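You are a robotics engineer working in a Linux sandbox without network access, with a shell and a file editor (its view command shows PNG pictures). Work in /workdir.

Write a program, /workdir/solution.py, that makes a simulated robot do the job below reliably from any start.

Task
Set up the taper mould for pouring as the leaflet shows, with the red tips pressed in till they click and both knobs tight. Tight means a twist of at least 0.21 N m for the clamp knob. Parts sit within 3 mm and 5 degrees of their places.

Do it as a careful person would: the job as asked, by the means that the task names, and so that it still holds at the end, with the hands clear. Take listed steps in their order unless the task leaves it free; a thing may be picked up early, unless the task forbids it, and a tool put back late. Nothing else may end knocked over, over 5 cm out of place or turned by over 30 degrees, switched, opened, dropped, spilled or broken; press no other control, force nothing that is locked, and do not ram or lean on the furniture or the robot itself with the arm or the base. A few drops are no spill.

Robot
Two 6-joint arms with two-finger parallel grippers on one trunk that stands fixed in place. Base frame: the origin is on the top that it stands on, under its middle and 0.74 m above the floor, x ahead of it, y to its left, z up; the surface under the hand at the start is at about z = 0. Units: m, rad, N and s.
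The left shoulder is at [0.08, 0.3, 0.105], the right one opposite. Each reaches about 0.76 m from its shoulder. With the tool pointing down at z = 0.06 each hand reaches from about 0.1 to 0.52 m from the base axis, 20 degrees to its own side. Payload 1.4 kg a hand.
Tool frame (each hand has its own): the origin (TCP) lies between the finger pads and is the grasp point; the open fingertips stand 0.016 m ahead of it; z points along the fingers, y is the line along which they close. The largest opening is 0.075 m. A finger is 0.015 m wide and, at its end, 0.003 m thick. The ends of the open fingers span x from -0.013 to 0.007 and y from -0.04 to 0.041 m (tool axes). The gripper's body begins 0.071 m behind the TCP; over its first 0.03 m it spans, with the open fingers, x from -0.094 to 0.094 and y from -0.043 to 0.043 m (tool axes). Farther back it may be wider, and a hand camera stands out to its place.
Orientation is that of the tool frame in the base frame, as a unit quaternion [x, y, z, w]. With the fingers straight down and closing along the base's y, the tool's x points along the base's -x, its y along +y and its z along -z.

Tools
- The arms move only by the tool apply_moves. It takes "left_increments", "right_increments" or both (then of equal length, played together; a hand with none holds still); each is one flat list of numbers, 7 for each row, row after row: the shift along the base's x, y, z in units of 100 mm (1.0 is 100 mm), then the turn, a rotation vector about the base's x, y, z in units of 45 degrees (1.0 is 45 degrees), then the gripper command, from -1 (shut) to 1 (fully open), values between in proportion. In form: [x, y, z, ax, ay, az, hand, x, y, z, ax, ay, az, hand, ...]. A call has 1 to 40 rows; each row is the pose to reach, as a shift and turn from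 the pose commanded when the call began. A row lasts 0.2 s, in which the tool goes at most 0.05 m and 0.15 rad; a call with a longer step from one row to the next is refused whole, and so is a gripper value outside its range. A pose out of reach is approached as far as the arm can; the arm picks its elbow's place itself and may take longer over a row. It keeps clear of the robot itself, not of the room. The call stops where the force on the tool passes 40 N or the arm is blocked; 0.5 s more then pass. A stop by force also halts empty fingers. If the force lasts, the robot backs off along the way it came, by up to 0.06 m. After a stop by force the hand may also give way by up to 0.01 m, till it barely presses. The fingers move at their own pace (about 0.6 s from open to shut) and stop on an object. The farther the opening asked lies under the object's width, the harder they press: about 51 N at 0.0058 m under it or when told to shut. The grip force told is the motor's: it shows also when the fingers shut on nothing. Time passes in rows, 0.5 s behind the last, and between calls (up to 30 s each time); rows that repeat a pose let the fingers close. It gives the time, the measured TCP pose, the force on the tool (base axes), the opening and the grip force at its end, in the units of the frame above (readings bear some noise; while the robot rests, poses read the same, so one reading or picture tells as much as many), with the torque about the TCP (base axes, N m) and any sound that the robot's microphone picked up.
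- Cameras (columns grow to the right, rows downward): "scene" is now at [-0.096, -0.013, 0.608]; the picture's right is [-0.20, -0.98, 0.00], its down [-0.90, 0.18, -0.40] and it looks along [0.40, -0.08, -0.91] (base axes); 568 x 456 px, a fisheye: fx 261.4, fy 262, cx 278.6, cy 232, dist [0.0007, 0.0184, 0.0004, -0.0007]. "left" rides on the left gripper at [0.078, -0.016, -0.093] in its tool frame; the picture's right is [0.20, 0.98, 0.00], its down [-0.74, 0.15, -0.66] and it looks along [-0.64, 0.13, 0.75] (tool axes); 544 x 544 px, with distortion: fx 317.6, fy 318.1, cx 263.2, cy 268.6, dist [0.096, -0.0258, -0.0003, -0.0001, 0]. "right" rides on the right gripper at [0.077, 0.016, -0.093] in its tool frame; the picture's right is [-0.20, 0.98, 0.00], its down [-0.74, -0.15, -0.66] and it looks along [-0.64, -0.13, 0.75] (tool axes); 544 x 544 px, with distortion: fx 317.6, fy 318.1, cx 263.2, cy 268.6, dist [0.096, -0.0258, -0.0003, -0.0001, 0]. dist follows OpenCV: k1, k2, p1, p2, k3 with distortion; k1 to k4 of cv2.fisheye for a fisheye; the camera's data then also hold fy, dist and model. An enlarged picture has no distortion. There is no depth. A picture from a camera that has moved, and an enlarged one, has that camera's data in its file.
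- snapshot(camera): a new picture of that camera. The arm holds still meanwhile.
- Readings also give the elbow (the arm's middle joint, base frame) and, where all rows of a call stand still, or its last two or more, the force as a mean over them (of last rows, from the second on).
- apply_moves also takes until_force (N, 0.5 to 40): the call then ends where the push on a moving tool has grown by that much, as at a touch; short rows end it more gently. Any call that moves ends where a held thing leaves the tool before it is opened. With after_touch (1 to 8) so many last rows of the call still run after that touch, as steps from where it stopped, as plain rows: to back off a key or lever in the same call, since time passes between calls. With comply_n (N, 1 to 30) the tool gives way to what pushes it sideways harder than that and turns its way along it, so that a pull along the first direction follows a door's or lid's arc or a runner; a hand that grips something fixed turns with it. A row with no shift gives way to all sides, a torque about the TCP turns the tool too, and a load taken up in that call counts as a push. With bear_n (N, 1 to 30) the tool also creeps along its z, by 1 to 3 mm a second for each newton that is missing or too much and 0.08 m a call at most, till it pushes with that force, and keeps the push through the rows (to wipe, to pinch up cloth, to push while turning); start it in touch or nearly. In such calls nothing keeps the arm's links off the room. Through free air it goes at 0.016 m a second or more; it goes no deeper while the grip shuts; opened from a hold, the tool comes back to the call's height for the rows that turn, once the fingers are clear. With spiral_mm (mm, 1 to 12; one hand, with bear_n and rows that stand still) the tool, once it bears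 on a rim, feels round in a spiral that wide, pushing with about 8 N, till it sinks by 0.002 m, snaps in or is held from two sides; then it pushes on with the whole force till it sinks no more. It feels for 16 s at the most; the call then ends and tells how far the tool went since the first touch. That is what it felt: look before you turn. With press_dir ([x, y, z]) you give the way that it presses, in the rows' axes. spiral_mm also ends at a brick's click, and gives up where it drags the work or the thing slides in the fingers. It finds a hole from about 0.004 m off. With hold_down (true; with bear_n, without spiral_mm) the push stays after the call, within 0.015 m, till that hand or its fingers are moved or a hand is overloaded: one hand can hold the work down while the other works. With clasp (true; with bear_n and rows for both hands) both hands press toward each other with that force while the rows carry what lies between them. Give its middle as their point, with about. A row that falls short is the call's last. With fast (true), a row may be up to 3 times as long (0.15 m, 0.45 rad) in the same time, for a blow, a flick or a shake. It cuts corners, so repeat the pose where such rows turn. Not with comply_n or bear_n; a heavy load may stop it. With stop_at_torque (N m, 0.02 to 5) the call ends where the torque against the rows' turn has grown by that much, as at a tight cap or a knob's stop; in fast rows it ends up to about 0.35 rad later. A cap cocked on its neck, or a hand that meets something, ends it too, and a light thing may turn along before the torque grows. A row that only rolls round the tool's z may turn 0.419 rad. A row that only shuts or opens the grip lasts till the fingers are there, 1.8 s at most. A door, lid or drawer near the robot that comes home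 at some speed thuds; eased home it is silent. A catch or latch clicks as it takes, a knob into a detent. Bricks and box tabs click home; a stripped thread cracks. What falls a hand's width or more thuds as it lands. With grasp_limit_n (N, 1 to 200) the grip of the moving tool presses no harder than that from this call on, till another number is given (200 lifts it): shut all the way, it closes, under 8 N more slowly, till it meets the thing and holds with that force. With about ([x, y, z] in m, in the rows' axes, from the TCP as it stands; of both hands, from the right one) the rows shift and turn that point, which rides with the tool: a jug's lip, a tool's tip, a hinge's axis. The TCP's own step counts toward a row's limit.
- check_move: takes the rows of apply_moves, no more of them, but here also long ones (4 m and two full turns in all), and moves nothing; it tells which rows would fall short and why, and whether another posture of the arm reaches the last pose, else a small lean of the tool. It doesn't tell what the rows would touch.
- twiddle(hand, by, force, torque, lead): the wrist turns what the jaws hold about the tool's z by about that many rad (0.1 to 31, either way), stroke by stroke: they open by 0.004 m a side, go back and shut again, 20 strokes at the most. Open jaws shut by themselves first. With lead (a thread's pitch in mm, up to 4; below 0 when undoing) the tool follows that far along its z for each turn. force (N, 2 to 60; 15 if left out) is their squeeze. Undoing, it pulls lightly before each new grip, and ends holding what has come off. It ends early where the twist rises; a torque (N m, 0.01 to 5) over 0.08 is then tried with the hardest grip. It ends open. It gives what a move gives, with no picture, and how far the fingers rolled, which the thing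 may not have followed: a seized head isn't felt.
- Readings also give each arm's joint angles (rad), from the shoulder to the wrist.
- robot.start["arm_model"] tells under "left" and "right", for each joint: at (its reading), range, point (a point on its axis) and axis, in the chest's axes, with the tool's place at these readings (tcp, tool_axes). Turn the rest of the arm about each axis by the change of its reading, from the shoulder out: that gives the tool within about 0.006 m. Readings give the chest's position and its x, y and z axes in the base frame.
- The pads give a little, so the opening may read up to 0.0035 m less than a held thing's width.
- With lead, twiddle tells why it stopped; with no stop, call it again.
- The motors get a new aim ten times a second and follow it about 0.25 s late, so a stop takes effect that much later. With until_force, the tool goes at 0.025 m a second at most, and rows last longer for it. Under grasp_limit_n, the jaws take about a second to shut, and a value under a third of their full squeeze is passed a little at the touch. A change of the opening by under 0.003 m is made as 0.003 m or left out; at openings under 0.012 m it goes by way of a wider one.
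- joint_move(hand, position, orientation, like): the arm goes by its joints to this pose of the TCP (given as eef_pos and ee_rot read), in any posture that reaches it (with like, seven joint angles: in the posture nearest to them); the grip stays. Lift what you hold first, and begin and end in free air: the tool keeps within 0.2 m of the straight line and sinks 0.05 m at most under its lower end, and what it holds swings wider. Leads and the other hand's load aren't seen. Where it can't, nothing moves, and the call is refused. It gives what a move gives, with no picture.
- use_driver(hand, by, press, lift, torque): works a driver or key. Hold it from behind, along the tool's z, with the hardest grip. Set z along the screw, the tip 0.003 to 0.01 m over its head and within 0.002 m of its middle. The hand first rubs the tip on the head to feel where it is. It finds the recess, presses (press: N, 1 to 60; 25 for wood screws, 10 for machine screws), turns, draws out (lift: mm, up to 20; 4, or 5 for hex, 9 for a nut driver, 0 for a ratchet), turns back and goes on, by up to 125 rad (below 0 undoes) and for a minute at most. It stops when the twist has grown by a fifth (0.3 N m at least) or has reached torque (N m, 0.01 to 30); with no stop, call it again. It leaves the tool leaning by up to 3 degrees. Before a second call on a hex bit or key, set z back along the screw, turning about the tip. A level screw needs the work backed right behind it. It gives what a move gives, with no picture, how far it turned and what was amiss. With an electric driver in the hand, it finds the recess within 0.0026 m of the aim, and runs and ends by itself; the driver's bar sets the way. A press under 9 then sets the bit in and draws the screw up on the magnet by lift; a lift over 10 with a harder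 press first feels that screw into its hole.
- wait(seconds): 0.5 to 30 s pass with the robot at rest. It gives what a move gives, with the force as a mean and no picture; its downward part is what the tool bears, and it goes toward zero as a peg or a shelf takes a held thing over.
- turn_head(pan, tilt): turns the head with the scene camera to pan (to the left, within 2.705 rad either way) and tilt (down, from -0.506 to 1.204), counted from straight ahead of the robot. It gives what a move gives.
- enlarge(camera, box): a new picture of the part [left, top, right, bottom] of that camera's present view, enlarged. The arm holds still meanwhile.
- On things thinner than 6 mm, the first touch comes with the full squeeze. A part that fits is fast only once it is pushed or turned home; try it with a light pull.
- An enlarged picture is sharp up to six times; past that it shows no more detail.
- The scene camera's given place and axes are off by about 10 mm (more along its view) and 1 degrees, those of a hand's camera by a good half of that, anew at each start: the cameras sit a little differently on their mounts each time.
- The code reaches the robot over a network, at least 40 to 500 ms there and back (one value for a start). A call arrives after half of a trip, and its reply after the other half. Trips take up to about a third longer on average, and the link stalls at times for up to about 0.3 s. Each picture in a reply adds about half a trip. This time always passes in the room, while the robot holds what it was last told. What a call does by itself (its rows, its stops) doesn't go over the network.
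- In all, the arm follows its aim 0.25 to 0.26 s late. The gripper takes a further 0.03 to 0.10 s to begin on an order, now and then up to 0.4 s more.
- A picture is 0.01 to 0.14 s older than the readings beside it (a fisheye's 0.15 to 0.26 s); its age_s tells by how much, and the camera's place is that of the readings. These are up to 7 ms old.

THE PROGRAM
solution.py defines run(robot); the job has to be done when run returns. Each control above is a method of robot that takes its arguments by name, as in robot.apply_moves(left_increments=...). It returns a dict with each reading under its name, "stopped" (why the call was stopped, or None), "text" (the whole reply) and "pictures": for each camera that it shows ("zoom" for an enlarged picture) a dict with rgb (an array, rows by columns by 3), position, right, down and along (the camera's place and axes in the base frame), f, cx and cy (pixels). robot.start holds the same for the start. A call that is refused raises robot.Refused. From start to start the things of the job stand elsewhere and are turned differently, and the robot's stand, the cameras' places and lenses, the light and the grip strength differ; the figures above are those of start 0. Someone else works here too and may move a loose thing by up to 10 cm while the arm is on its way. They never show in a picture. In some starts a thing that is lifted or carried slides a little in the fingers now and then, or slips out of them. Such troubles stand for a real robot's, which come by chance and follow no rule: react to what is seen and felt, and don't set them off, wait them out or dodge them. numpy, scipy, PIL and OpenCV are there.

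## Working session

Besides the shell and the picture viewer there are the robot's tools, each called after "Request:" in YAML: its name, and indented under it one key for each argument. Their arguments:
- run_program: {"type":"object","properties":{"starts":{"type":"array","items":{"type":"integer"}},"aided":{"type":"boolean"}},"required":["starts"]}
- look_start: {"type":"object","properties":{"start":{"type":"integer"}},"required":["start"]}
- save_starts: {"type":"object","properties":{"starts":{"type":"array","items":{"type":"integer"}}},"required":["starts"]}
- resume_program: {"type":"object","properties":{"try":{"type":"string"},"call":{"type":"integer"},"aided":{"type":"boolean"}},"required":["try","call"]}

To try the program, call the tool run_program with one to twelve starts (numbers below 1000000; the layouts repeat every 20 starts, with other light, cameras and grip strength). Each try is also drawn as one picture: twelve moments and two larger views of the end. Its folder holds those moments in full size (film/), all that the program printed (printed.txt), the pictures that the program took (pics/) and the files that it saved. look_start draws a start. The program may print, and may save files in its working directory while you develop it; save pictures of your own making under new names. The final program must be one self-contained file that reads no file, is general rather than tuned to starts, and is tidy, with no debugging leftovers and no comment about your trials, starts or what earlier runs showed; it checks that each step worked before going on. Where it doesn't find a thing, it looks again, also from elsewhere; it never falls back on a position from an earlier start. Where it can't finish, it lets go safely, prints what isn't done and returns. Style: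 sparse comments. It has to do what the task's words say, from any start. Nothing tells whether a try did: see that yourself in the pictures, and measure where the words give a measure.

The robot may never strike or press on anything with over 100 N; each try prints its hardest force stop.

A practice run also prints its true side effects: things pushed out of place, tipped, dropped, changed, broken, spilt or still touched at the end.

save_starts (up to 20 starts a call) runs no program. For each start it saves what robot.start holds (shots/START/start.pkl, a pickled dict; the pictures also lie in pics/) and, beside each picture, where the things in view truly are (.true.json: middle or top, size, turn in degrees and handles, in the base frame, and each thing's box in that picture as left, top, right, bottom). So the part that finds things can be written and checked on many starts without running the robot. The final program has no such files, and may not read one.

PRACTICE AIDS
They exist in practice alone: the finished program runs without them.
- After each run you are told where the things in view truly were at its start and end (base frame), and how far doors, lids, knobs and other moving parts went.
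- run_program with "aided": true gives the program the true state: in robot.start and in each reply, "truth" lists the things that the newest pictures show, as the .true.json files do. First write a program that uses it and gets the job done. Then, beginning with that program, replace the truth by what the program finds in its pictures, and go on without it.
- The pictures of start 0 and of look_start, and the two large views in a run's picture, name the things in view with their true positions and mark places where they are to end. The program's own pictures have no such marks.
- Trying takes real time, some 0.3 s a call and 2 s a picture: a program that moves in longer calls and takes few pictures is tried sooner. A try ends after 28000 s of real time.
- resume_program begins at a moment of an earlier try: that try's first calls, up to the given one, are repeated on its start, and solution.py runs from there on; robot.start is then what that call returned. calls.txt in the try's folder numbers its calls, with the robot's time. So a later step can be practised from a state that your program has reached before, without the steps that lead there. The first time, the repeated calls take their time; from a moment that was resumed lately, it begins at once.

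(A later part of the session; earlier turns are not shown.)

View /workdir/runs/002_start0/pics/001_zoom.png

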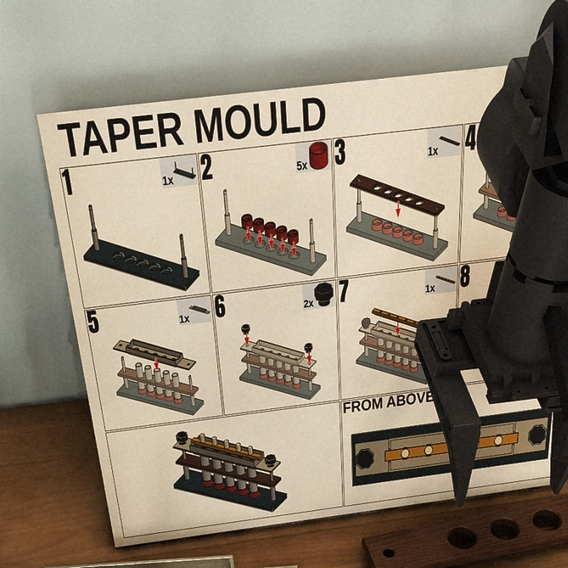

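View /workdir/runs/002_start0/pics/002_zoom.png

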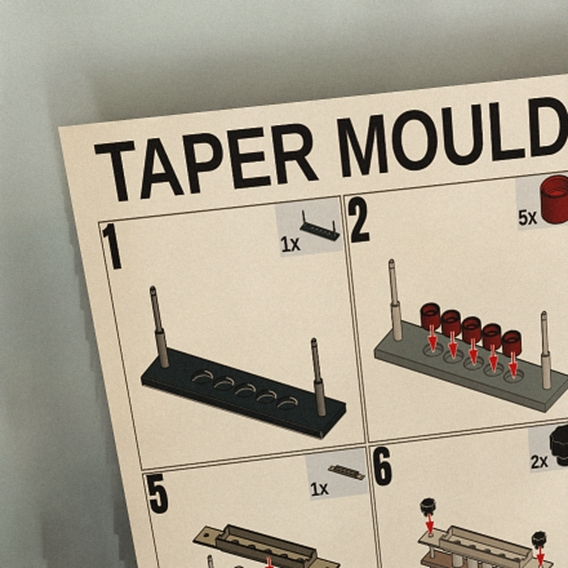

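View /workdir/runs/002_start0/pics/003_zoom.png

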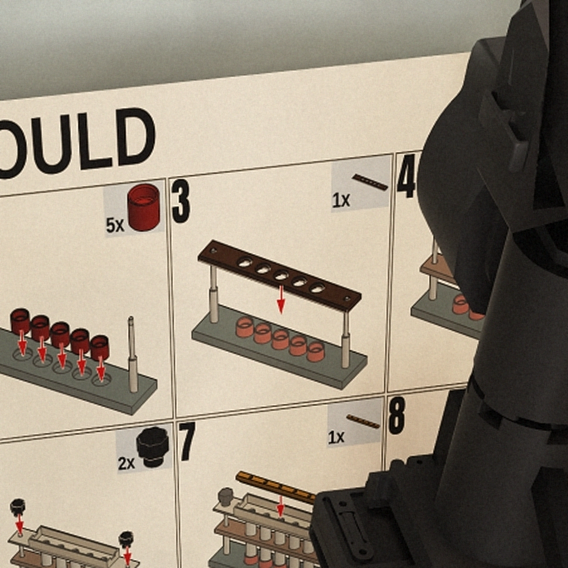

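View /workdir/runs/002_start0/pics/004_zoom.png

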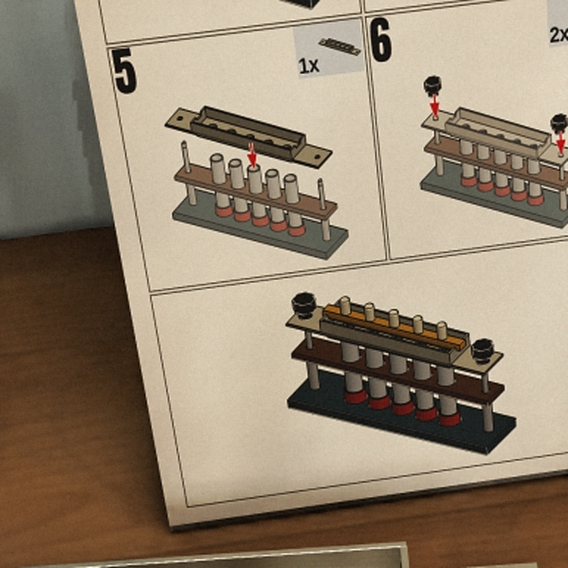

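View /workdir/runs/002_start0/pics/005_zoom.png

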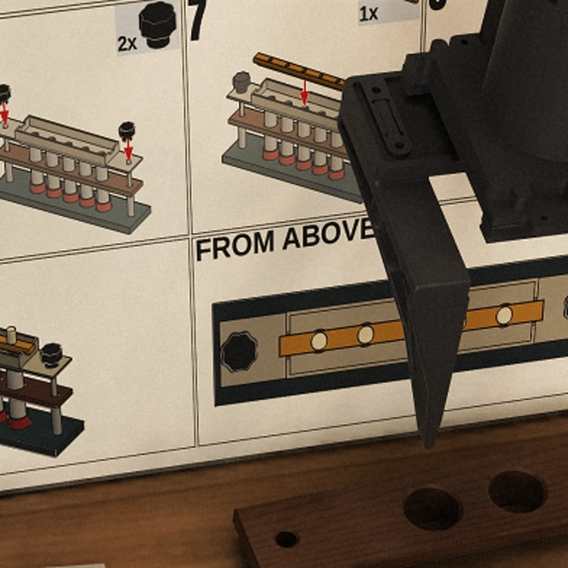

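View /workdir/runs/002_start0/film.png

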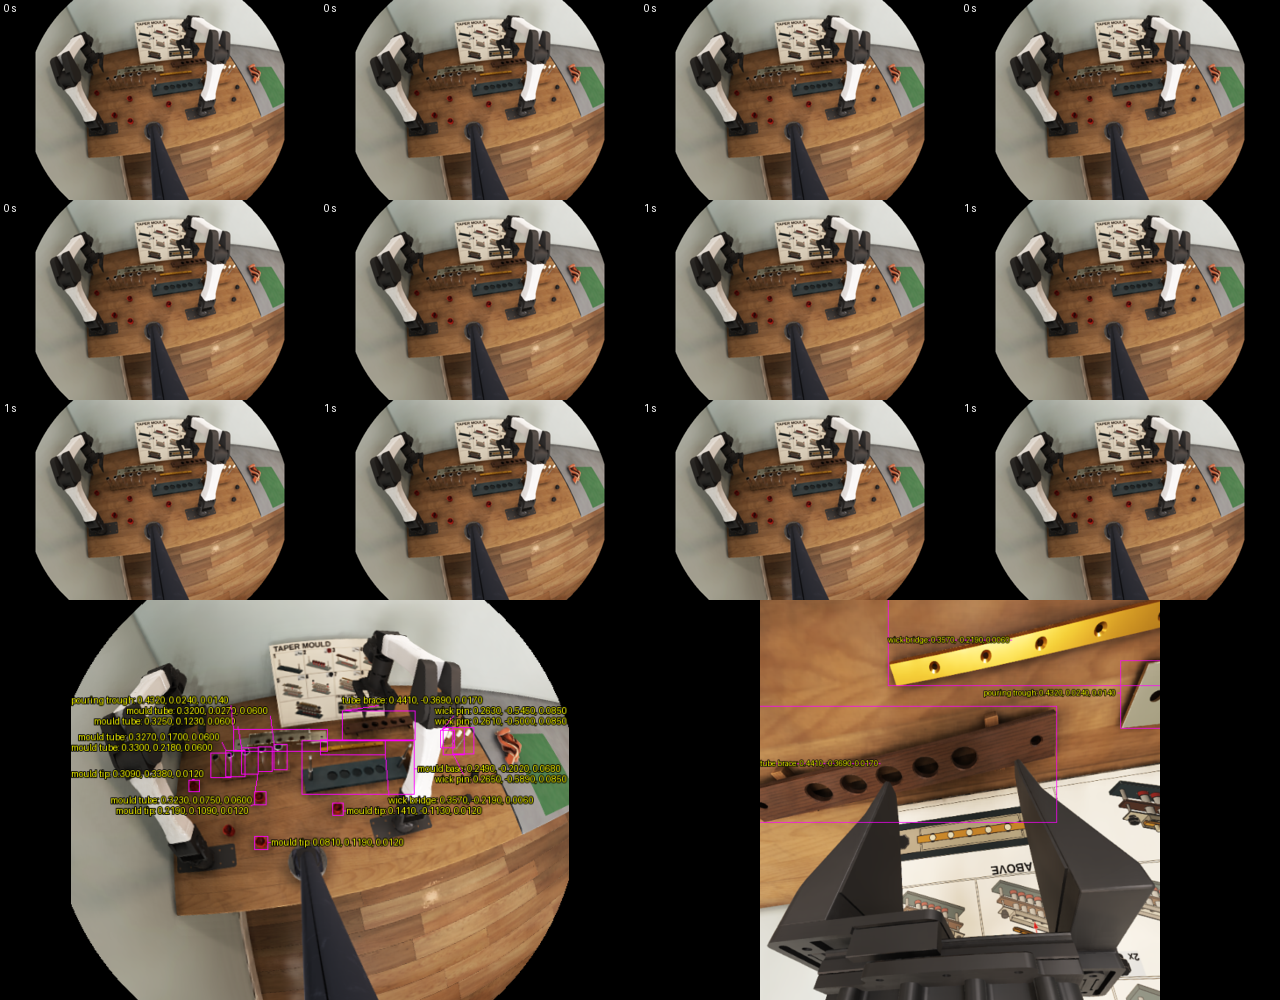

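```bash
cd /workdir; python3 -c "
from PIL import Image
for k in range(0,20,4):
    W=Image.new('RGB',(568*2*1,456*2))
    for i in range(4):
        W.paste(Image.open(f'shots/{k+i}/pics/000_scene.png'),((i%2)*568,(i//2)*456))
    W=W.resize((1704,1368),Image.LANCZOS)
    W.save(f'pics/all{k}.png')
"
python3 - <<'E'
import json,pickle
for s in range(20):
    d={}
    for c in ['scene','left','right']:
        for t in json.load(open(f'/workdir/shots/{s}/pics/000_{c}.true.json'))['things']:
            d[(t['name'],tuple(t['centre']))]=t
    st=pickle.load(open(f'/workdir/shots/{s}/start.pkl','rb'))
    print('---',s, st['head pan, tilt'], st['pictures']['scene']['position'], st['left_eef_pos'], st['right_eef_pos'])
    for n in sorted(set(k[0] for k in d)):
        print('  ',n,[(k[1][0],k[1][1],v['yaw']) for k,v in d.items() if k[0]==n], [v['size'] for k,v in d.items() if k[0]==n][0], [v['foot_top_z'] for k,v in d.items() if k[0]==n][0])
E
```

```text
--- 0 [-0.201, 1.154] [-0.096 -0.013  0.608] [0.3971, 0.2955, 0.1136] [0.396, -0.2957, 0.12]
   mould base [(0.249, -0.202, -90.0)] [0.34, 0.08, 0.135] [0.0, 0.135]
   mould tip [(0.309, 0.338, 142.0), (0.219, 0.109, -159.0), (0.081, 0.119, -46.0), (0.141, -0.113, 107.0)] [0.031, 0.031, 0.024] [0.0, 0.024]
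   mould tube [(0.33, 0.218, -93.0), (0.327, 0.17, -93.0), (0.325, 0.123, -93.0), (0.323, 0.075, -93.0), (0.32, 0.027, -93.0)] [0.024, 0.024, 0.1] [0.01, 0.11]
   pouring trough [(0.432, 0.024, -96.0)] [0.33, 0.052, 0.028] [0.0, 0.028]
   tube brace [(0.441, -0.369, -86.0)] [0.33, 0.044, 0.009] [0.012, 0.021]
   wick bridge [(0.357, -0.219, -91.0)] [0.228, 0.016, 0.012] [0.0, 0.012]
   wick pin [(0.261, -0.5, -87.0), (0.263, -0.545, -87.0), (0.265, -0.589, -87.0)] [0.014, 0.014, 0.154] [0.008, 0.162]
--- 1 [0.154, 0.791] [-0.0694  0.0142  0.6369] [0.3979, 0.2951, 0.1196] [0.3973, -0.2951, 0.1243]
   mould base [(0.336, -0.047, -88.0)] [0.34, 0.08, 0.135] [0.0, 0.135]
   mould tip [(0.208, 0.342, 87.0), (0.118, 0.183, 125.0), (0.222, -0.012, 106.0)] [0.031, 0.031, 0.024] [0.0, 0.024]
   mould tube [(0.327, 0.418, -87.0), (0.33, 0.37, -87.0), (0.332, 0.322, -87.0), (0.335, 0.274, -87.0), (0.338, 0.226, -87.0)] [0.024, 0.024, 0.1] [0.01, 0.11]
   pouring trough [(0.468, 0.168, 87.0)] [0.33, 0.052, 0.028] [0.0, 0.028]
   tube brace [(0.463, -0.304, -93.0)] [0.33, 0.044, 0.009] [0.012, 0.021]
   wick bridge [(0.408, -0.048, -90.0)] [0.228, 0.016, 0.012] [0.0, 0.012]
   wick pin [(0.38, -0.27, -96.0), (0.379, -0.312, -114.0), (0.381, -0.358, -91.0), (0.38, -0.403, -91.0)] [0.014, 0.014, 0.154] [0.008, 0.162]
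--- 2 [-0.003, 0.754] [-6.630e-02 -3.000e-04  6.403e-01] [0.2659, 0.4682, 0.1272] [0.3042, -0.2962, 0.1272]
   mould base [(0.346, 0.062, -92.0)] [0.34, 0.08, 0.135] [0.0, 0.135]
   mould tip [(0.107, 0.476, -177.0), (0.161, 0.35, 57.0)] [0.031, 0.031, 0.024] [0.0, 0.024]
   mould tube [(0.286, 0.485, -67.0), (0.304, 0.441, -67.0), (0.323, 0.396, -67.0), (0.342, 0.352, -67.0), (0.36, 0.308, -67.0)] [0.024, 0.024, 0.1] [0.01, 0.11]
   pouring trough [(0.484, 0.262, -97.0)] [0.33, 0.052, 0.028] [0.0, 0.028]
   tube brace [(0.49, -0.14, -89.0)] [0.33, 0.044, 0.009] [0.012, 0.021]
   wick bridge [(0.142, 0.125, -22.0)] [0.228, 0.016, 0.012] [0.0, 0.012]
   wick pin [(0.388, -0.159, -86.0), (0.39, -0.204, -86.0), (0.393, -0.249, -86.0), (0.396, -0.294, -86.0), (0.399, -0.339, -86.0)] [0.014, 0.014, 0.154] [0.008, 0.162]
--- 3 [0.005, 1.168] [-9.570e-02  3.000e-04  6.072e-01] [0.3981, 0.2945, 0.1058] [0.3059, -0.2963, 0.124]
   mould base [(0.349, 0.146, -90.0)] [0.34, 0.08, 0.135] [0.0, 0.135]
   mould tip [(0.102, 0.519, -139.0), (0.19, 0.566, -77.0), (0.234, 0.335, -24.0), (0.156, 0.113, -23.0)] [0.031, 0.031, 0.024] [0.0, 0.024]
   mould tube [(0.332, 0.552, -100.0), (0.308, 0.41, -100.0), (0.3, 0.363, -100.0)] [0.024, 0.024, 0.1] [0.01, 0.11]
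   pouring trough [(0.464, 0.33, -85.0)] [0.33, 0.052, 0.028] [0.0, 0.028]
   tube brace [(0.478, -0.033, -90.0)] [0.33, 0.044, 0.009] [0.012, 0.021]
   wick bridge [(0.244, 0.14, -96.0)] [0.228, 0.016, 0.012] [0.0, 0.012]
   wick pin [(0.401, -0.078, -92.0), (0.399, -0.123, -92.0), (0.397, -0.168, -92.0), (0.395, -0.213, -92.0), (0.394, -0.258, -92.0)] [0.014, 0.014, 0.154] [0.008, 0.162]
--- 4 [0.368, 0.778] [-0.0738  0.0332  0.6379] [0.3965, 0.295, 0.1508] [0.3991, -0.2973, 0.1196]
   mould base [(0.284, 0.054, -88.0)] [0.34, 0.08, 0.135] [0.0, 0.135]
   mould tip [(0.271, 0.572, -65.0), (0.181, 0.173, 161.0)] [0.031, 0.031, 0.024] [0.0, 0.024]
   mould tube [(0.378, 0.469, -85.0), (0.382, 0.421, -85.0), (0.387, 0.373, -85.0), (0.391, 0.325, -85.0), (0.395, 0.277, -85.0)] [0.024, 0.024, 0.1] [0.01, 0.11]
   pouring trough [(0.469, 0.274, -93.0)] [0.33, 0.052, 0.028] [0.0, 0.028]
   tube brace [(0.487, -0.082, -86.0)] [0.33, 0.044, 0.009] [0.012, 0.021]
   wick bridge [(0.186, -0.097, -90.0)] [0.228, 0.016, 0.012] [0.0, 0.012]
   wick pin [(0.325, -0.166, -73.0), (0.338, -0.209, -73.0), (0.351, -0.252, -73.0), (0.364, -0.295, -73.0), (0.377, -0.338, -73.0)] [0.014, 0.014, 0.154] [0.008, 0.162]
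--- 5 [-0.426, 0.7] [-0.0721 -0.0398  0.6455] [0.3977, 0.2953, 0.1181] [0.3983, -0.2951, 0.1273]
   clamp knob [(0.089, -0.574, 72.0)] [0.033, 0.033, 0.025] [0.0, 0.025]
   mould base [(0.267, -0.19, -88.0)] [0.34, 0.08, 0.135] [0.0, 0.135]
   mould tip [(0.531, 0.063, -54.0), (0.081, -0.12, -179.0), (0.172, 0.13, -75.0), (0.183, -0.185, 108.0), (0.169, -0.275, 167.0)] [0.031, 0.031, 0.024] [0.0, 0.024]
   mould tube [(0.345, 0.236, -103.0), (0.334, 0.189, -103.0), (0.323, 0.142, -103.0), (0.312, 0.095, -103.0), (0.302, 0.049, -103.0)] [0.024, 0.024, 0.1] [0.01, 0.11]
   pouring trough [(0.445, -0.022, -92.0)] [0.33, 0.052, 0.028] [0.0, 0.028]
   tube brace [(0.439, -0.377, -90.0)] [0.33, 0.044, 0.009] [0.012, 0.021]
   wick bridge [(0.348, -0.261, -94.0)] [0.228, 0.016, 0.012] [0.0, 0.012]
   wick pin [(0.259, -0.59, -120.0)] [0.014, 0.014, 0.154] [0.008, 0.162]
--- 6 [-0.295, 0.976] [-0.0838 -0.0232  0.621 ] [0.3937, 0.2952, 0.1398] [0.3994, -0.2963, 0.122]
   mould base [(0.303, -0.053, -93.0)] [0.34, 0.08, 0.135] [0.0, 0.135]
   mould tip [(0.084, 0.166, -43.0), (0.387, 0.123, -173.0), (0.363, 0.456, -163.0)] [0.031, 0.031, 0.024] [0.0, 0.024]
   mould tube [(0.394, 0.386, -90.0), (0.394, 0.338, -90.0), (0.394, 0.29, -90.0), (0.394, 0.242, -90.0), (0.394, 0.194, -90.0)] [0.024, 0.024, 0.1] [0.01, 0.11]
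   pouring trough [(0.476, 0.134, -95.0)] [0.33, 0.052, 0.028] [0.0, 0.028]
   tube brace [(0.501, -0.26, -89.0)] [0.33, 0.044, 0.009] [0.012, 0.021]
   wick bridge [(0.408, -0.083, -91.0)] [0.228, 0.016, 0.012] [0.0, 0.012]
   wick pin [(0.33, -0.275, -79.0), (0.339, -0.319, -79.0), (0.347, -0.363, -79.0), (0.355, -0.408, -79.0)] [0.014, 0.014, 0.154] [0.008, 0.162]
--- 7 [-0.372, 0.845] [-0.0776 -0.0321  0.632 ] [0.3985, 0.2963, 0.1074] [0.305, -0.296, 0.1245]
   mould base [(0.263, 0.041, -93.0)] [0.34, 0.08, 0.135] [0.0, 0.135]
   mould tip [(0.266, 0.329, -59.0), (0.117, 0.122, -25.0), (0.521, 0.368, 7.0)] [0.031, 0.031, 0.024] [0.0, 0.024]
   mould tube [(0.377, 0.32, -93.0), (0.375, 0.272, -93.0), (0.373, 0.224, -93.0), (0.371, 0.177, -93.0), (0.368, 0.129, -93.0)] [0.024, 0.024, 0.1] [0.01, 0.11]
   pouring trough [(0.47, 0.158, -90.0)] [0.33, 0.052, 0.028] [0.0, 0.028]
   tube brace [(0.479, -0.196, -91.0)] [0.33, 0.044, 0.009] [0.012, 0.021]
   wick bridge [(0.387, -0.045, -84.0)] [0.228, 0.016, 0.012] [0.0, 0.012]
   wick pin [(0.399, -0.257, -104.0), (0.388, -0.3, -104.0), (0.377, -0.344, -104.0), (0.355, -0.431, -104.0)] [0.014, 0.014, 0.154] [0.008, 0.162]
--- 8 [-0.033, 0.691] [-0.0631 -0.0032  0.6463] [0.3944, 0.2966, 0.1151] [0.3879, -0.221, 0.1196]
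   mould base [(0.335, 0.055, -88.0)] [0.34, 0.08, 0.135] [0.0, 0.135]
   mould tip [(0.484, 0.487, 140.0), (0.304, 0.296, 63.0), (0.18, 0.246, 87.0)] [0.031, 0.031, 0.024] [0.0, 0.024]
   mould tube [(0.389, 0.468, -93.0), (0.387, 0.42, -93.0), (0.385, 0.372, -93.0), (0.383, 0.324, -91.0)] [0.024, 0.024, 0.1] [0.01, 0.11]
   pouring trough [(0.475, 0.232, -92.0)] [0.33, 0.052, 0.028] [0.0, 0.028]
   tube brace [(0.475, -0.166, -91.0)] [0.33, 0.044, 0.009] [0.012, 0.021]
   wick bridge [(0.143, 0.015, -91.0)] [0.228, 0.016, 0.012] [0.0, 0.012]
   wick pin [(0.335, -0.177, -73.0), (0.348, -0.22, -73.0), (0.361, -0.263, -73.0), (0.375, -0.306, -73.0), (0.388, -0.349, -73.0)] [0.014, 0.014, 0.154] [0.008, 0.162]
--- 9 [0.028, 1.091] [-0.0893  0.0019  0.6124] [0.3972, 0.2942, 0.1287] [0.3955, -0.2973, 0.1224]
   mould base [(0.301, -0.042, 91.0)] [0.34, 0.08, 0.135] [0.0, 0.135]
   mould tip [(0.168, 0.23, 93.0), (0.316, 0.353, 118.0), (0.234, 0.303, 87.0), (0.311, 0.411, -33.0)] [0.031, 0.031, 0.024] [0.0, 0.024]
   mould tube [(0.401, 0.395, -91.0), (0.4, 0.347, -91.0), (0.399, 0.299, -91.0), (0.398, 0.251, -91.0), (0.396, 0.203, -91.0)] [0.024, 0.024, 0.1] [0.01, 0.11]
   pouring trough [(0.473, 0.153, -91.0)] [0.33, 0.052, 0.028] [0.0, 0.028]
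   tube brace [(0.482, -0.239, -89.0)] [0.33, 0.044, 0.009] [0.012, 0.021]
   wick bridge [(0.404, 0.046, -92.0)] [0.228, 0.016, 0.012] [0.0, 0.012]
   wick pin [(0.318, -0.338, -68.0), (0.335, -0.379, -68.0), (0.352, -0.421, -68.0)] [0.014, 0.014, 0.154] [0.008, 0.162]
--- 10 [0.618, 1.168] [-0.1076  0.0372  0.6071] [0.3978, 0.2953, 0.1225] [0.3994, -0.2956, 0.1262]
   mould base [(0.256, 0.258, -84.0)] [0.34, 0.08, 0.135] [0.0, 0.135]
   mould tip [(0.178, 0.544, 121.0), (0.113, 0.722, -77.0)] [0.031, 0.031, 0.024] [0.0, 0.024]
   mould tube [(0.278, 0.673, -90.0), (0.278, 0.625, -90.0), (0.278, 0.577, -90.0), (0.278, 0.529, -90.0), (0.278, 0.481, -90.0)] [0.024, 0.024, 0.1] [0.01, 0.11]
   pouring trough [(0.381, 0.444, -93.0)] [0.33, 0.052, 0.028] [0.0, 0.028]
   tube brace [(0.375, 0.071, -91.0)] [0.33, 0.044, 0.009] [0.012, 0.021]
   wick bridge [(-0.026, 0.352, 94.0)] [0.228, 0.016, 0.012] [0.0, 0.012]
   wick pin [(0.192, 0.02, -86.0), (0.195, -0.025, -86.0), (0.198, -0.07, -86.0), (0.201, -0.114, -86.0), (0.204, -0.159, -86.0)] [0.014, 0.014, 0.154] [0.008, 0.162]
--- 11 [0.164, 1.201] [-0.0994  0.01    0.6051] [0.3932, 0.2945, 0.1136] [0.2075, -0.6228, 0.1162]
   mould base [(0.288, -0.03, -90.0)] [0.34, 0.08, 0.135] [0.0, 0.135]
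   mould tip [(0.207, 0.193, 152.0), (0.261, 0.293, 169.0)] [0.031, 0.031, 0.024] [0.0, 0.024]
   mould tube [(0.337, 0.373, -88.0), (0.338, 0.325, -88.0), (0.34, 0.277, -88.0), (0.341, 0.229, -88.0), (0.342, 0.181, -88.0)] [0.024, 0.024, 0.1] [0.01, 0.11]
   pouring trough [(0.435, 0.192, -88.0)] [0.33, 0.052, 0.028] [0.0, 0.028]
   tube brace [(0.437, -0.194, -97.0)] [0.33, 0.044, 0.009] [0.012, 0.021]
   wick bridge [(0.358, -0.067, -89.0)] [0.228, 0.016, 0.012] [0.0, 0.012]
   wick pin [(0.189, -0.315, -58.0), (0.213, -0.353, -58.0), (0.237, -0.391, -58.0), (0.26, -0.429, -58.0), (0.284, -0.468, -58.0)] [0.014, 0.014, 0.154] [0.008, 0.162]
--- 12 [0.161, 0.941] [-0.0786  0.0131  0.6232] [0.3055, 0.296, 0.1234] [0.395, -0.2954, 0.1272]
   mould base [(0.285, 0.007, -93.0)] [0.34, 0.08, 0.135] [0.0, 0.135]
   mould tip [(0.119, 0.115, -27.0), (0.243, 0.305, 72.0), (0.232, 0.233, 144.0), (0.102, 0.421, -90.0)] [0.031, 0.031, 0.024] [0.0, 0.024]
   mould tube [(0.391, 0.344, -79.0), (0.4, 0.297, -79.0), (0.409, 0.25, -79.0), (0.418, 0.202, -79.0), (0.427, 0.155, -79.0)] [0.024, 0.024, 0.1] [0.01, 0.11]
   pouring trough [(0.499, 0.154, -92.0)] [0.33, 0.052, 0.028] [0.0, 0.028]
   tube brace [(0.489, -0.276, -96.0)] [0.33, 0.044, 0.009] [0.012, 0.021]
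   wick bridge [(0.414, -0.046, -87.0)] [0.228, 0.016, 0.012] [0.0, 0.012]
   wick pin [(0.303, -0.256, -95.0), (0.282, -0.295, -113.0), (0.261, -0.335, -133.0)] [0.014, 0.014, 0.154] [0.008, 0.162]
--- 13 [0.251, 1.201] [-0.1005  0.0153  0.6051] [0.3924, 0.2957, 0.1191] [0.3045, -0.2954, 0.1251]
   mould base [(0.275, 0.046, -88.0)] [0.34, 0.08, 0.135] [0.0, 0.135]
   mould tip [(0.228, 0.27, 146.0), (0.167, 0.517, -46.0)] [0.031, 0.031, 0.024] [0.0, 0.024]
   mould tube [(0.394, 0.447, -96.0), (0.389, 0.399, -96.0), (0.384, 0.352, -96.0), (0.379, 0.304, -96.0), (0.374, 0.256, -96.0)] [0.024, 0.024, 0.1] [0.01, 0.11]
   pouring trough [(0.48, 0.254, -85.0)] [0.33, 0.052, 0.028] [0.0, 0.028]
   tube brace [(0.48, -0.115, -89.0)] [0.33, 0.044, 0.009] [0.012, 0.021]
   wick bridge [(0.393, 0.096, 83.0)] [0.228, 0.016, 0.012] [0.0, 0.012]
   wick pin [(0.365, -0.165, -80.0), (0.373, -0.21, -80.0), (0.381, -0.254, -80.0), (0.39, -0.298, -80.0), (0.398, -0.343, -80.0)] [0.014, 0.014, 0.154] [0.008, 0.162]
--- 14 [-0.033, 1.033] [-0.0847 -0.0025  0.6165] [0.3985, 0.295, 0.1293] [0.3978, -0.2984, 0.1194]
   mould base [(0.318, 0.047, -84.0)] [0.34, 0.08, 0.135] [0.0, 0.135]
   mould tip [(0.293, 0.309, 172.0), (0.201, 0.367, 1.0)] [0.031, 0.031, 0.024] [0.0, 0.024]
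   mould tube [(0.392, 0.48, -90.0), (0.392, 0.432, -90.0), (0.392, 0.384, -90.0), (0.392, 0.336, -90.0), (0.391, 0.288, -90.0)] [0.024, 0.024, 0.1] [0.01, 0.11]
   pouring trough [(0.491, 0.226, -89.0)] [0.33, 0.052, 0.028] [0.0, 0.028]
   tube brace [(0.483, -0.175, -94.0)] [0.33, 0.044, 0.009] [0.012, 0.021]
   wick bridge [(0.408, 0.052, -90.0)] [0.228, 0.016, 0.012] [0.0, 0.012]
   wick pin [(0.362, -0.198, -88.0), (0.363, -0.243, -88.0), (0.364, -0.288, -88.0), (0.366, -0.332, -88.0), (0.367, -0.377, -88.0)] [0.014, 0.014, 0.154] [0.008, 0.162]
--- 15 [0.197, 0.663] [-0.0637  0.0192  0.649 ] [0.2897, 0.4367, 0.1212] [0.3966, -0.2954, 0.1189]
   mould base [(0.282, 0.065, -87.0)] [0.34, 0.08, 0.135] [0.0, 0.135]
   mould tip [(0.079, 0.435, 152.0), (0.152, 0.111, 172.0)] [0.031, 0.031, 0.024] [0.0, 0.024]
   mould tube [(0.389, 0.476, -89.0), (0.39, 0.428, -89.0), (0.391, 0.38, -89.0), (0.392, 0.332, -89.0), (0.393, 0.284, -89.0)] [0.024, 0.024, 0.1] [0.01, 0.11]
   pouring trough [(0.483, 0.212, -91.0)] [0.33, 0.052, 0.028] [0.0, 0.028]
   tube brace [(0.484, -0.153, -94.0)] [0.33, 0.044, 0.009] [0.012, 0.021]
   wick bridge [(0.385, 0.108, 75.0)] [0.228, 0.016, 0.012] [0.0, 0.012]
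   wick pin [(0.362, -0.208, -100.0), (0.354, -0.252, -100.0), (0.346, -0.296, -100.0), (0.338, -0.341, -100.0), (0.33, -0.385, -100.0)] [0.014, 0.014, 0.154] [0.008, 0.162]
--- 16 [0.188, 0.981] [-0.0821  0.0149  0.6206] [0.398, 0.2956, 0.1206] [0.3964, -0.2994, 0.1206]
   mould base [(0.342, 0.036, -90.0)] [0.34, 0.08, 0.135] [0.0, 0.135]
   mould tip [(0.354, 0.253, 164.0), (0.236, 0.151, 103.0), (0.143, 0.079, 154.0), (0.189, -0.01, 77.0)] [0.031, 0.031, 0.024] [0.0, 0.024]
   mould tube [(0.344, 0.428, -97.0), (0.337, 0.38, -97.0), (0.331, 0.333, -97.0)] [0.024, 0.024, 0.1] [0.01, 0.11]
   pouring trough [(0.492, 0.249, -94.0)] [0.33, 0.052, 0.028] [0.0, 0.028]
   tube brace [(0.472, -0.102, -93.0)] [0.33, 0.044, 0.009] [0.012, 0.021]
   wick bridge [(0.41, 0.183, 90.0)] [0.228, 0.016, 0.012] [0.0, 0.012]
   wick pin [(0.377, -0.21, -104.0), (0.366, -0.253, -104.0), (0.355, -0.297, -104.0), (0.344, -0.341, -104.0), (0.333, -0.384, -104.0)] [0.014, 0.014, 0.154] [0.008, 0.162]
--- 17 [0.36, 0.749] [-0.072   0.0331  0.6407] [0.3979, 0.2948, 0.1229] [0.3858, -0.2196, 0.1258]
   mould base [(0.21, 0.078, 109.0)] [0.34, 0.08, 0.135] [0.0, 0.135]
   mould tip [(0.245, 0.577, 40.0), (0.294, 0.355, 15.0)] [0.031, 0.031, 0.024] [0.0, 0.024]
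   mould tube [(0.366, 0.427, -92.0), (0.364, 0.379, -92.0), (0.362, 0.331, -92.0), (0.36, 0.283, -92.0), (0.358, 0.235, -92.0)] [0.024, 0.024, 0.1] [0.01, 0.11]
   pouring trough [(0.469, 0.331, 89.0)] [0.33, 0.052, 0.028] [0.0, 0.028]
   tube brace [(0.485, -0.163, -94.0)] [0.33, 0.044, 0.009] [0.012, 0.021]
   wick bridge [(0.385, 0.005, -104.0)] [0.228, 0.016, 0.012] [0.0, 0.012]
   wick pin [(0.397, -0.196, -77.0), (0.396, -0.242, -102.0), (0.399, -0.288, -91.0), (0.398, -0.333, -90.0), (0.397, -0.378, -91.0)] [0.014, 0.014, 0.154] [0.008, 0.162]
--- 18 [0.096, 1.201] [-0.0989  0.0059  0.6051] [0.3972, 0.295, 0.1083] [0.3979, -0.2958, 0.1334]
   mould base [(0.197, 0.136, 90.0)] [0.34, 0.08, 0.135] [0.0, 0.135]
   mould tip [(0.0, 0.198, 78.0), (0.203, 0.611, 90.0), (-0.009, 0.49, 126.0), (0.191, 0.518, -153.0)] [0.031, 0.031, 0.024] [0.0, 0.024]
   mould tube [(0.288, 0.537, -93.0), (0.281, 0.394, -93.0), (0.278, 0.346, -93.0)] [0.024, 0.024, 0.1] [0.01, 0.11]
   pouring trough [(0.396, 0.374, -92.0)] [0.33, 0.052, 0.028] [0.0, 0.028]
   tube brace [(0.395, -0.032, -90.0)] [0.33, 0.044, 0.009] [0.012, 0.021]
   wick bridge [(0.278, 0.129, -87.0)] [0.228, 0.016, 0.012] [0.0, 0.012]
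   wick pin [(0.29, -0.059, -83.0), (0.294, -0.103, -81.0), (0.296, -0.151, -73.0), (0.301, -0.193, -63.0), (0.305, -0.239, -68.0)] [0.014, 0.014, 0.154] [0.008, 0.162]
--- 19 [0.803, 1.175] [-0.1158  0.0457  0.6067] [0.3951, 0.2959, 0.1128] [0.397, -0.2959, 0.1192]
   mould base [(0.323, 0.267, -87.0)] [0.34, 0.08, 0.135] [0.0, 0.135]
   mould tip [(0.247, 0.764, -172.0), (0.109, 0.656, 1.0), (0.264, 0.642, -135.0)] [0.031, 0.031, 0.024] [0.0, 0.024]
   mould tube [(0.378, 0.685, -88.0), (0.379, 0.637, -88.0), (0.381, 0.589, -88.0), (0.384, 0.493, -88.0)] [0.024, 0.024, 0.1] [0.01, 0.11]
   pouring trough [(0.472, 0.445, -87.0)] [0.33, 0.052, 0.028] [0.0, 0.028]
   tube brace [(0.475, 0.097, -86.0)] [0.33, 0.044, 0.009] [0.012, 0.021]
   wick bridge [(0.407, 0.203, -92.0)] [0.228, 0.016, 0.012] [0.0, 0.012]
   wick pin [(0.341, 0.001, -123.0), (0.317, -0.036, -123.0), (0.292, -0.074, -123.0), (0.268, -0.112, -123.0), (0.243, -0.15, -123.0)] [0.014, 0.014, 0.154] [0.008, 0.162]
```

View /workdir/pics/all0.png

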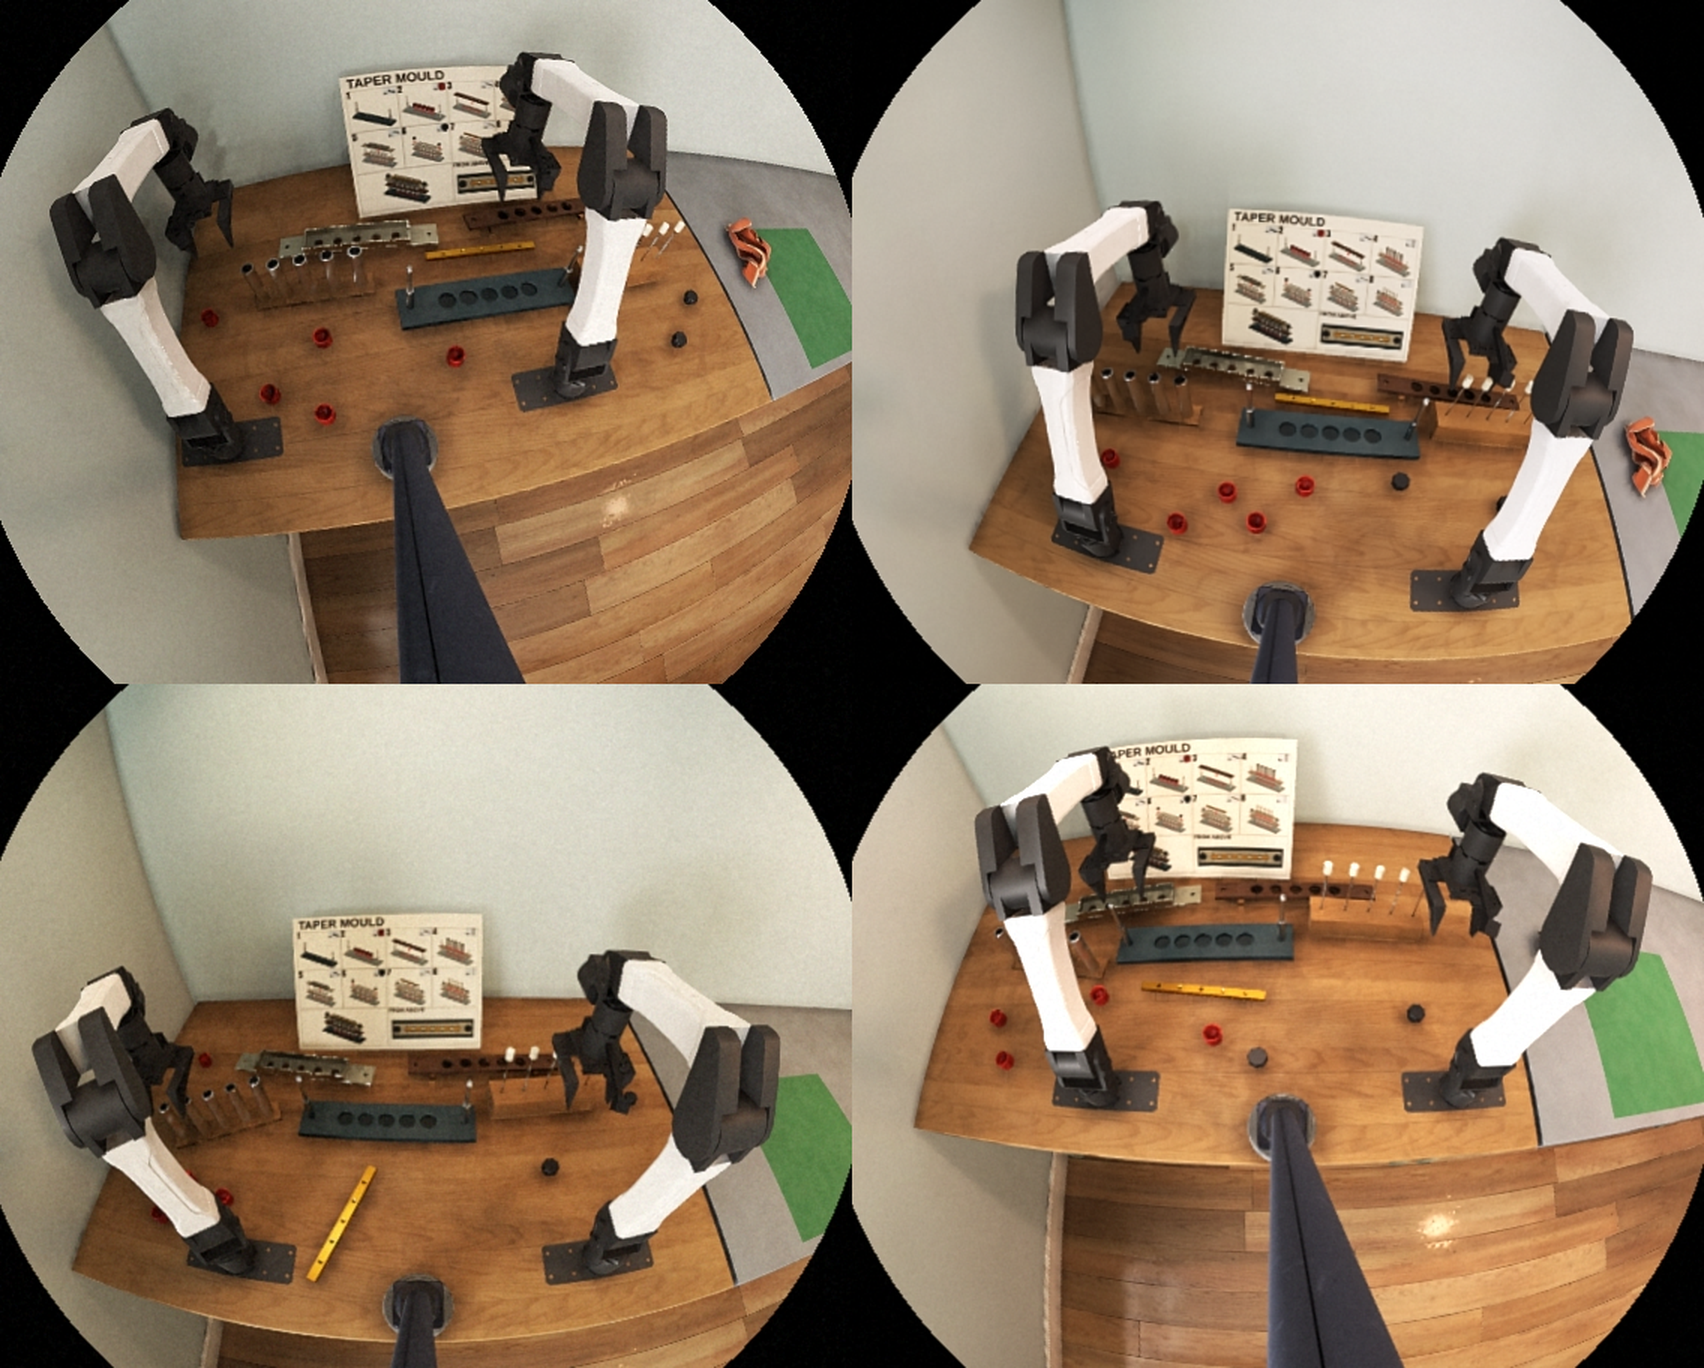

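```bash
cd /workdir; python3 -c "
from PIL import Image
W=Image.new('RGB',(568*3,456*3))
for i,s in enumerate([4,5,6,7,8,9,10,11,12]):
    W.paste(Image.open(f'shots/{s}/pics/000_scene.png'),((i%3)*568,(i//3)*456))
W.save('pics/allA.png')
W=Image.new('RGB',(568*3,456*3))
for i,s in enumerate([13,14,15,16,17,18,19]):
    W.paste(Image.open(f'shots/{s}/pics/000_scene.png'),((i%3)*568,(i//3)*456))
W.save('pics/allB.png')
"; grep -n arm_model runs/002_start0/printed.txt | cut -c1-3000 | tail -1
```

```text
44:arm_model {'left': {'at': [0.00803, 0.44157, 0.0, 1.33134, 1.38387, 1.56294, 0.00977], 'range': [[-2.58309, 3.01942], [-1.53589, 2.05949], [0.0, 0.0], [0.03491, 3.05433], [-1.53589, 1.53589], [0.03491, 3.10669], [-2.05949, 2.05949]], 'point': [[0.06, 0.3, -0.0409], [0.08, 0.2998, 0.0], [0.08, 0.2998, 0.0], [0.1928, 0.2989, 0.2387], [0.4449, 0.2969, 0.2483], [0.4832, 0.2966, 0.1737], [0.4432, 0.2966, 0.139]], 'axis': [[0.0, 0.0, -1.0], [0.0081, 1.0, 0.0], [0.0, 0.0, 0.0], [0.0081, 1.0, 0.0], [0.0081, 1.0, 0.0], [0.9999, -0.0081, -0.0152], [0.0153, 0.0077, 0.9999]], 'slides': [False, False, False, False, False, False, False], 'tcp': [0.3972, 0.2955, 0.0087], 'tool_axes': [[-0.9999, -0.0018, 0.0153], [-0.0019, 1.0, -0.0077], [-0.0153, -0.0077, -0.9999]]}, 'right': {'at': [0.00803, 0.4578, 0.0, 1.28631, 1.43222, 1.56416, 0.01047], 'range': [[-2.58309, 3.01942], [-1.53589, 2.05949], [0.0, 0.0], [0.03491, 3.05433], [-1.53589, 1.53589], [0.03491, 3.10669], [-2.05949, 2.05949]], 'point': [[0.06, -0.3, -0.0409], [0.08, -0.2998, 0.0], [0.08, -0.2998, 0.0], [0.1967, -0.2989, 0.2368], [0.4484, -0.2968, 0.2537], [0.4853, -0.2966, 0.1784], [0.4446, -0.2966, 0.1445]], 'axis': [[0.0, 0.0, 1.0], [-0.0081, 1.0, 0.0], [0.0, 0.0, 0.0], [-0.0081, 1.0, 0.0], [-0.0081, 1.0, 0.0], [-0.9994, -0.0081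, 0.0347], [-0.0347, 0.0064, -0.9994]], 'slides': [False, False, False, False, False, False, False], 'tcp': [0.396, -0.2957, 0.0151], 'tool_axes': [[-0.9994, 0.0024, 0.0347], [0.0026, 1.0, 0.0063], [-0.0347, 0.0064, -0.9994]]}}
```

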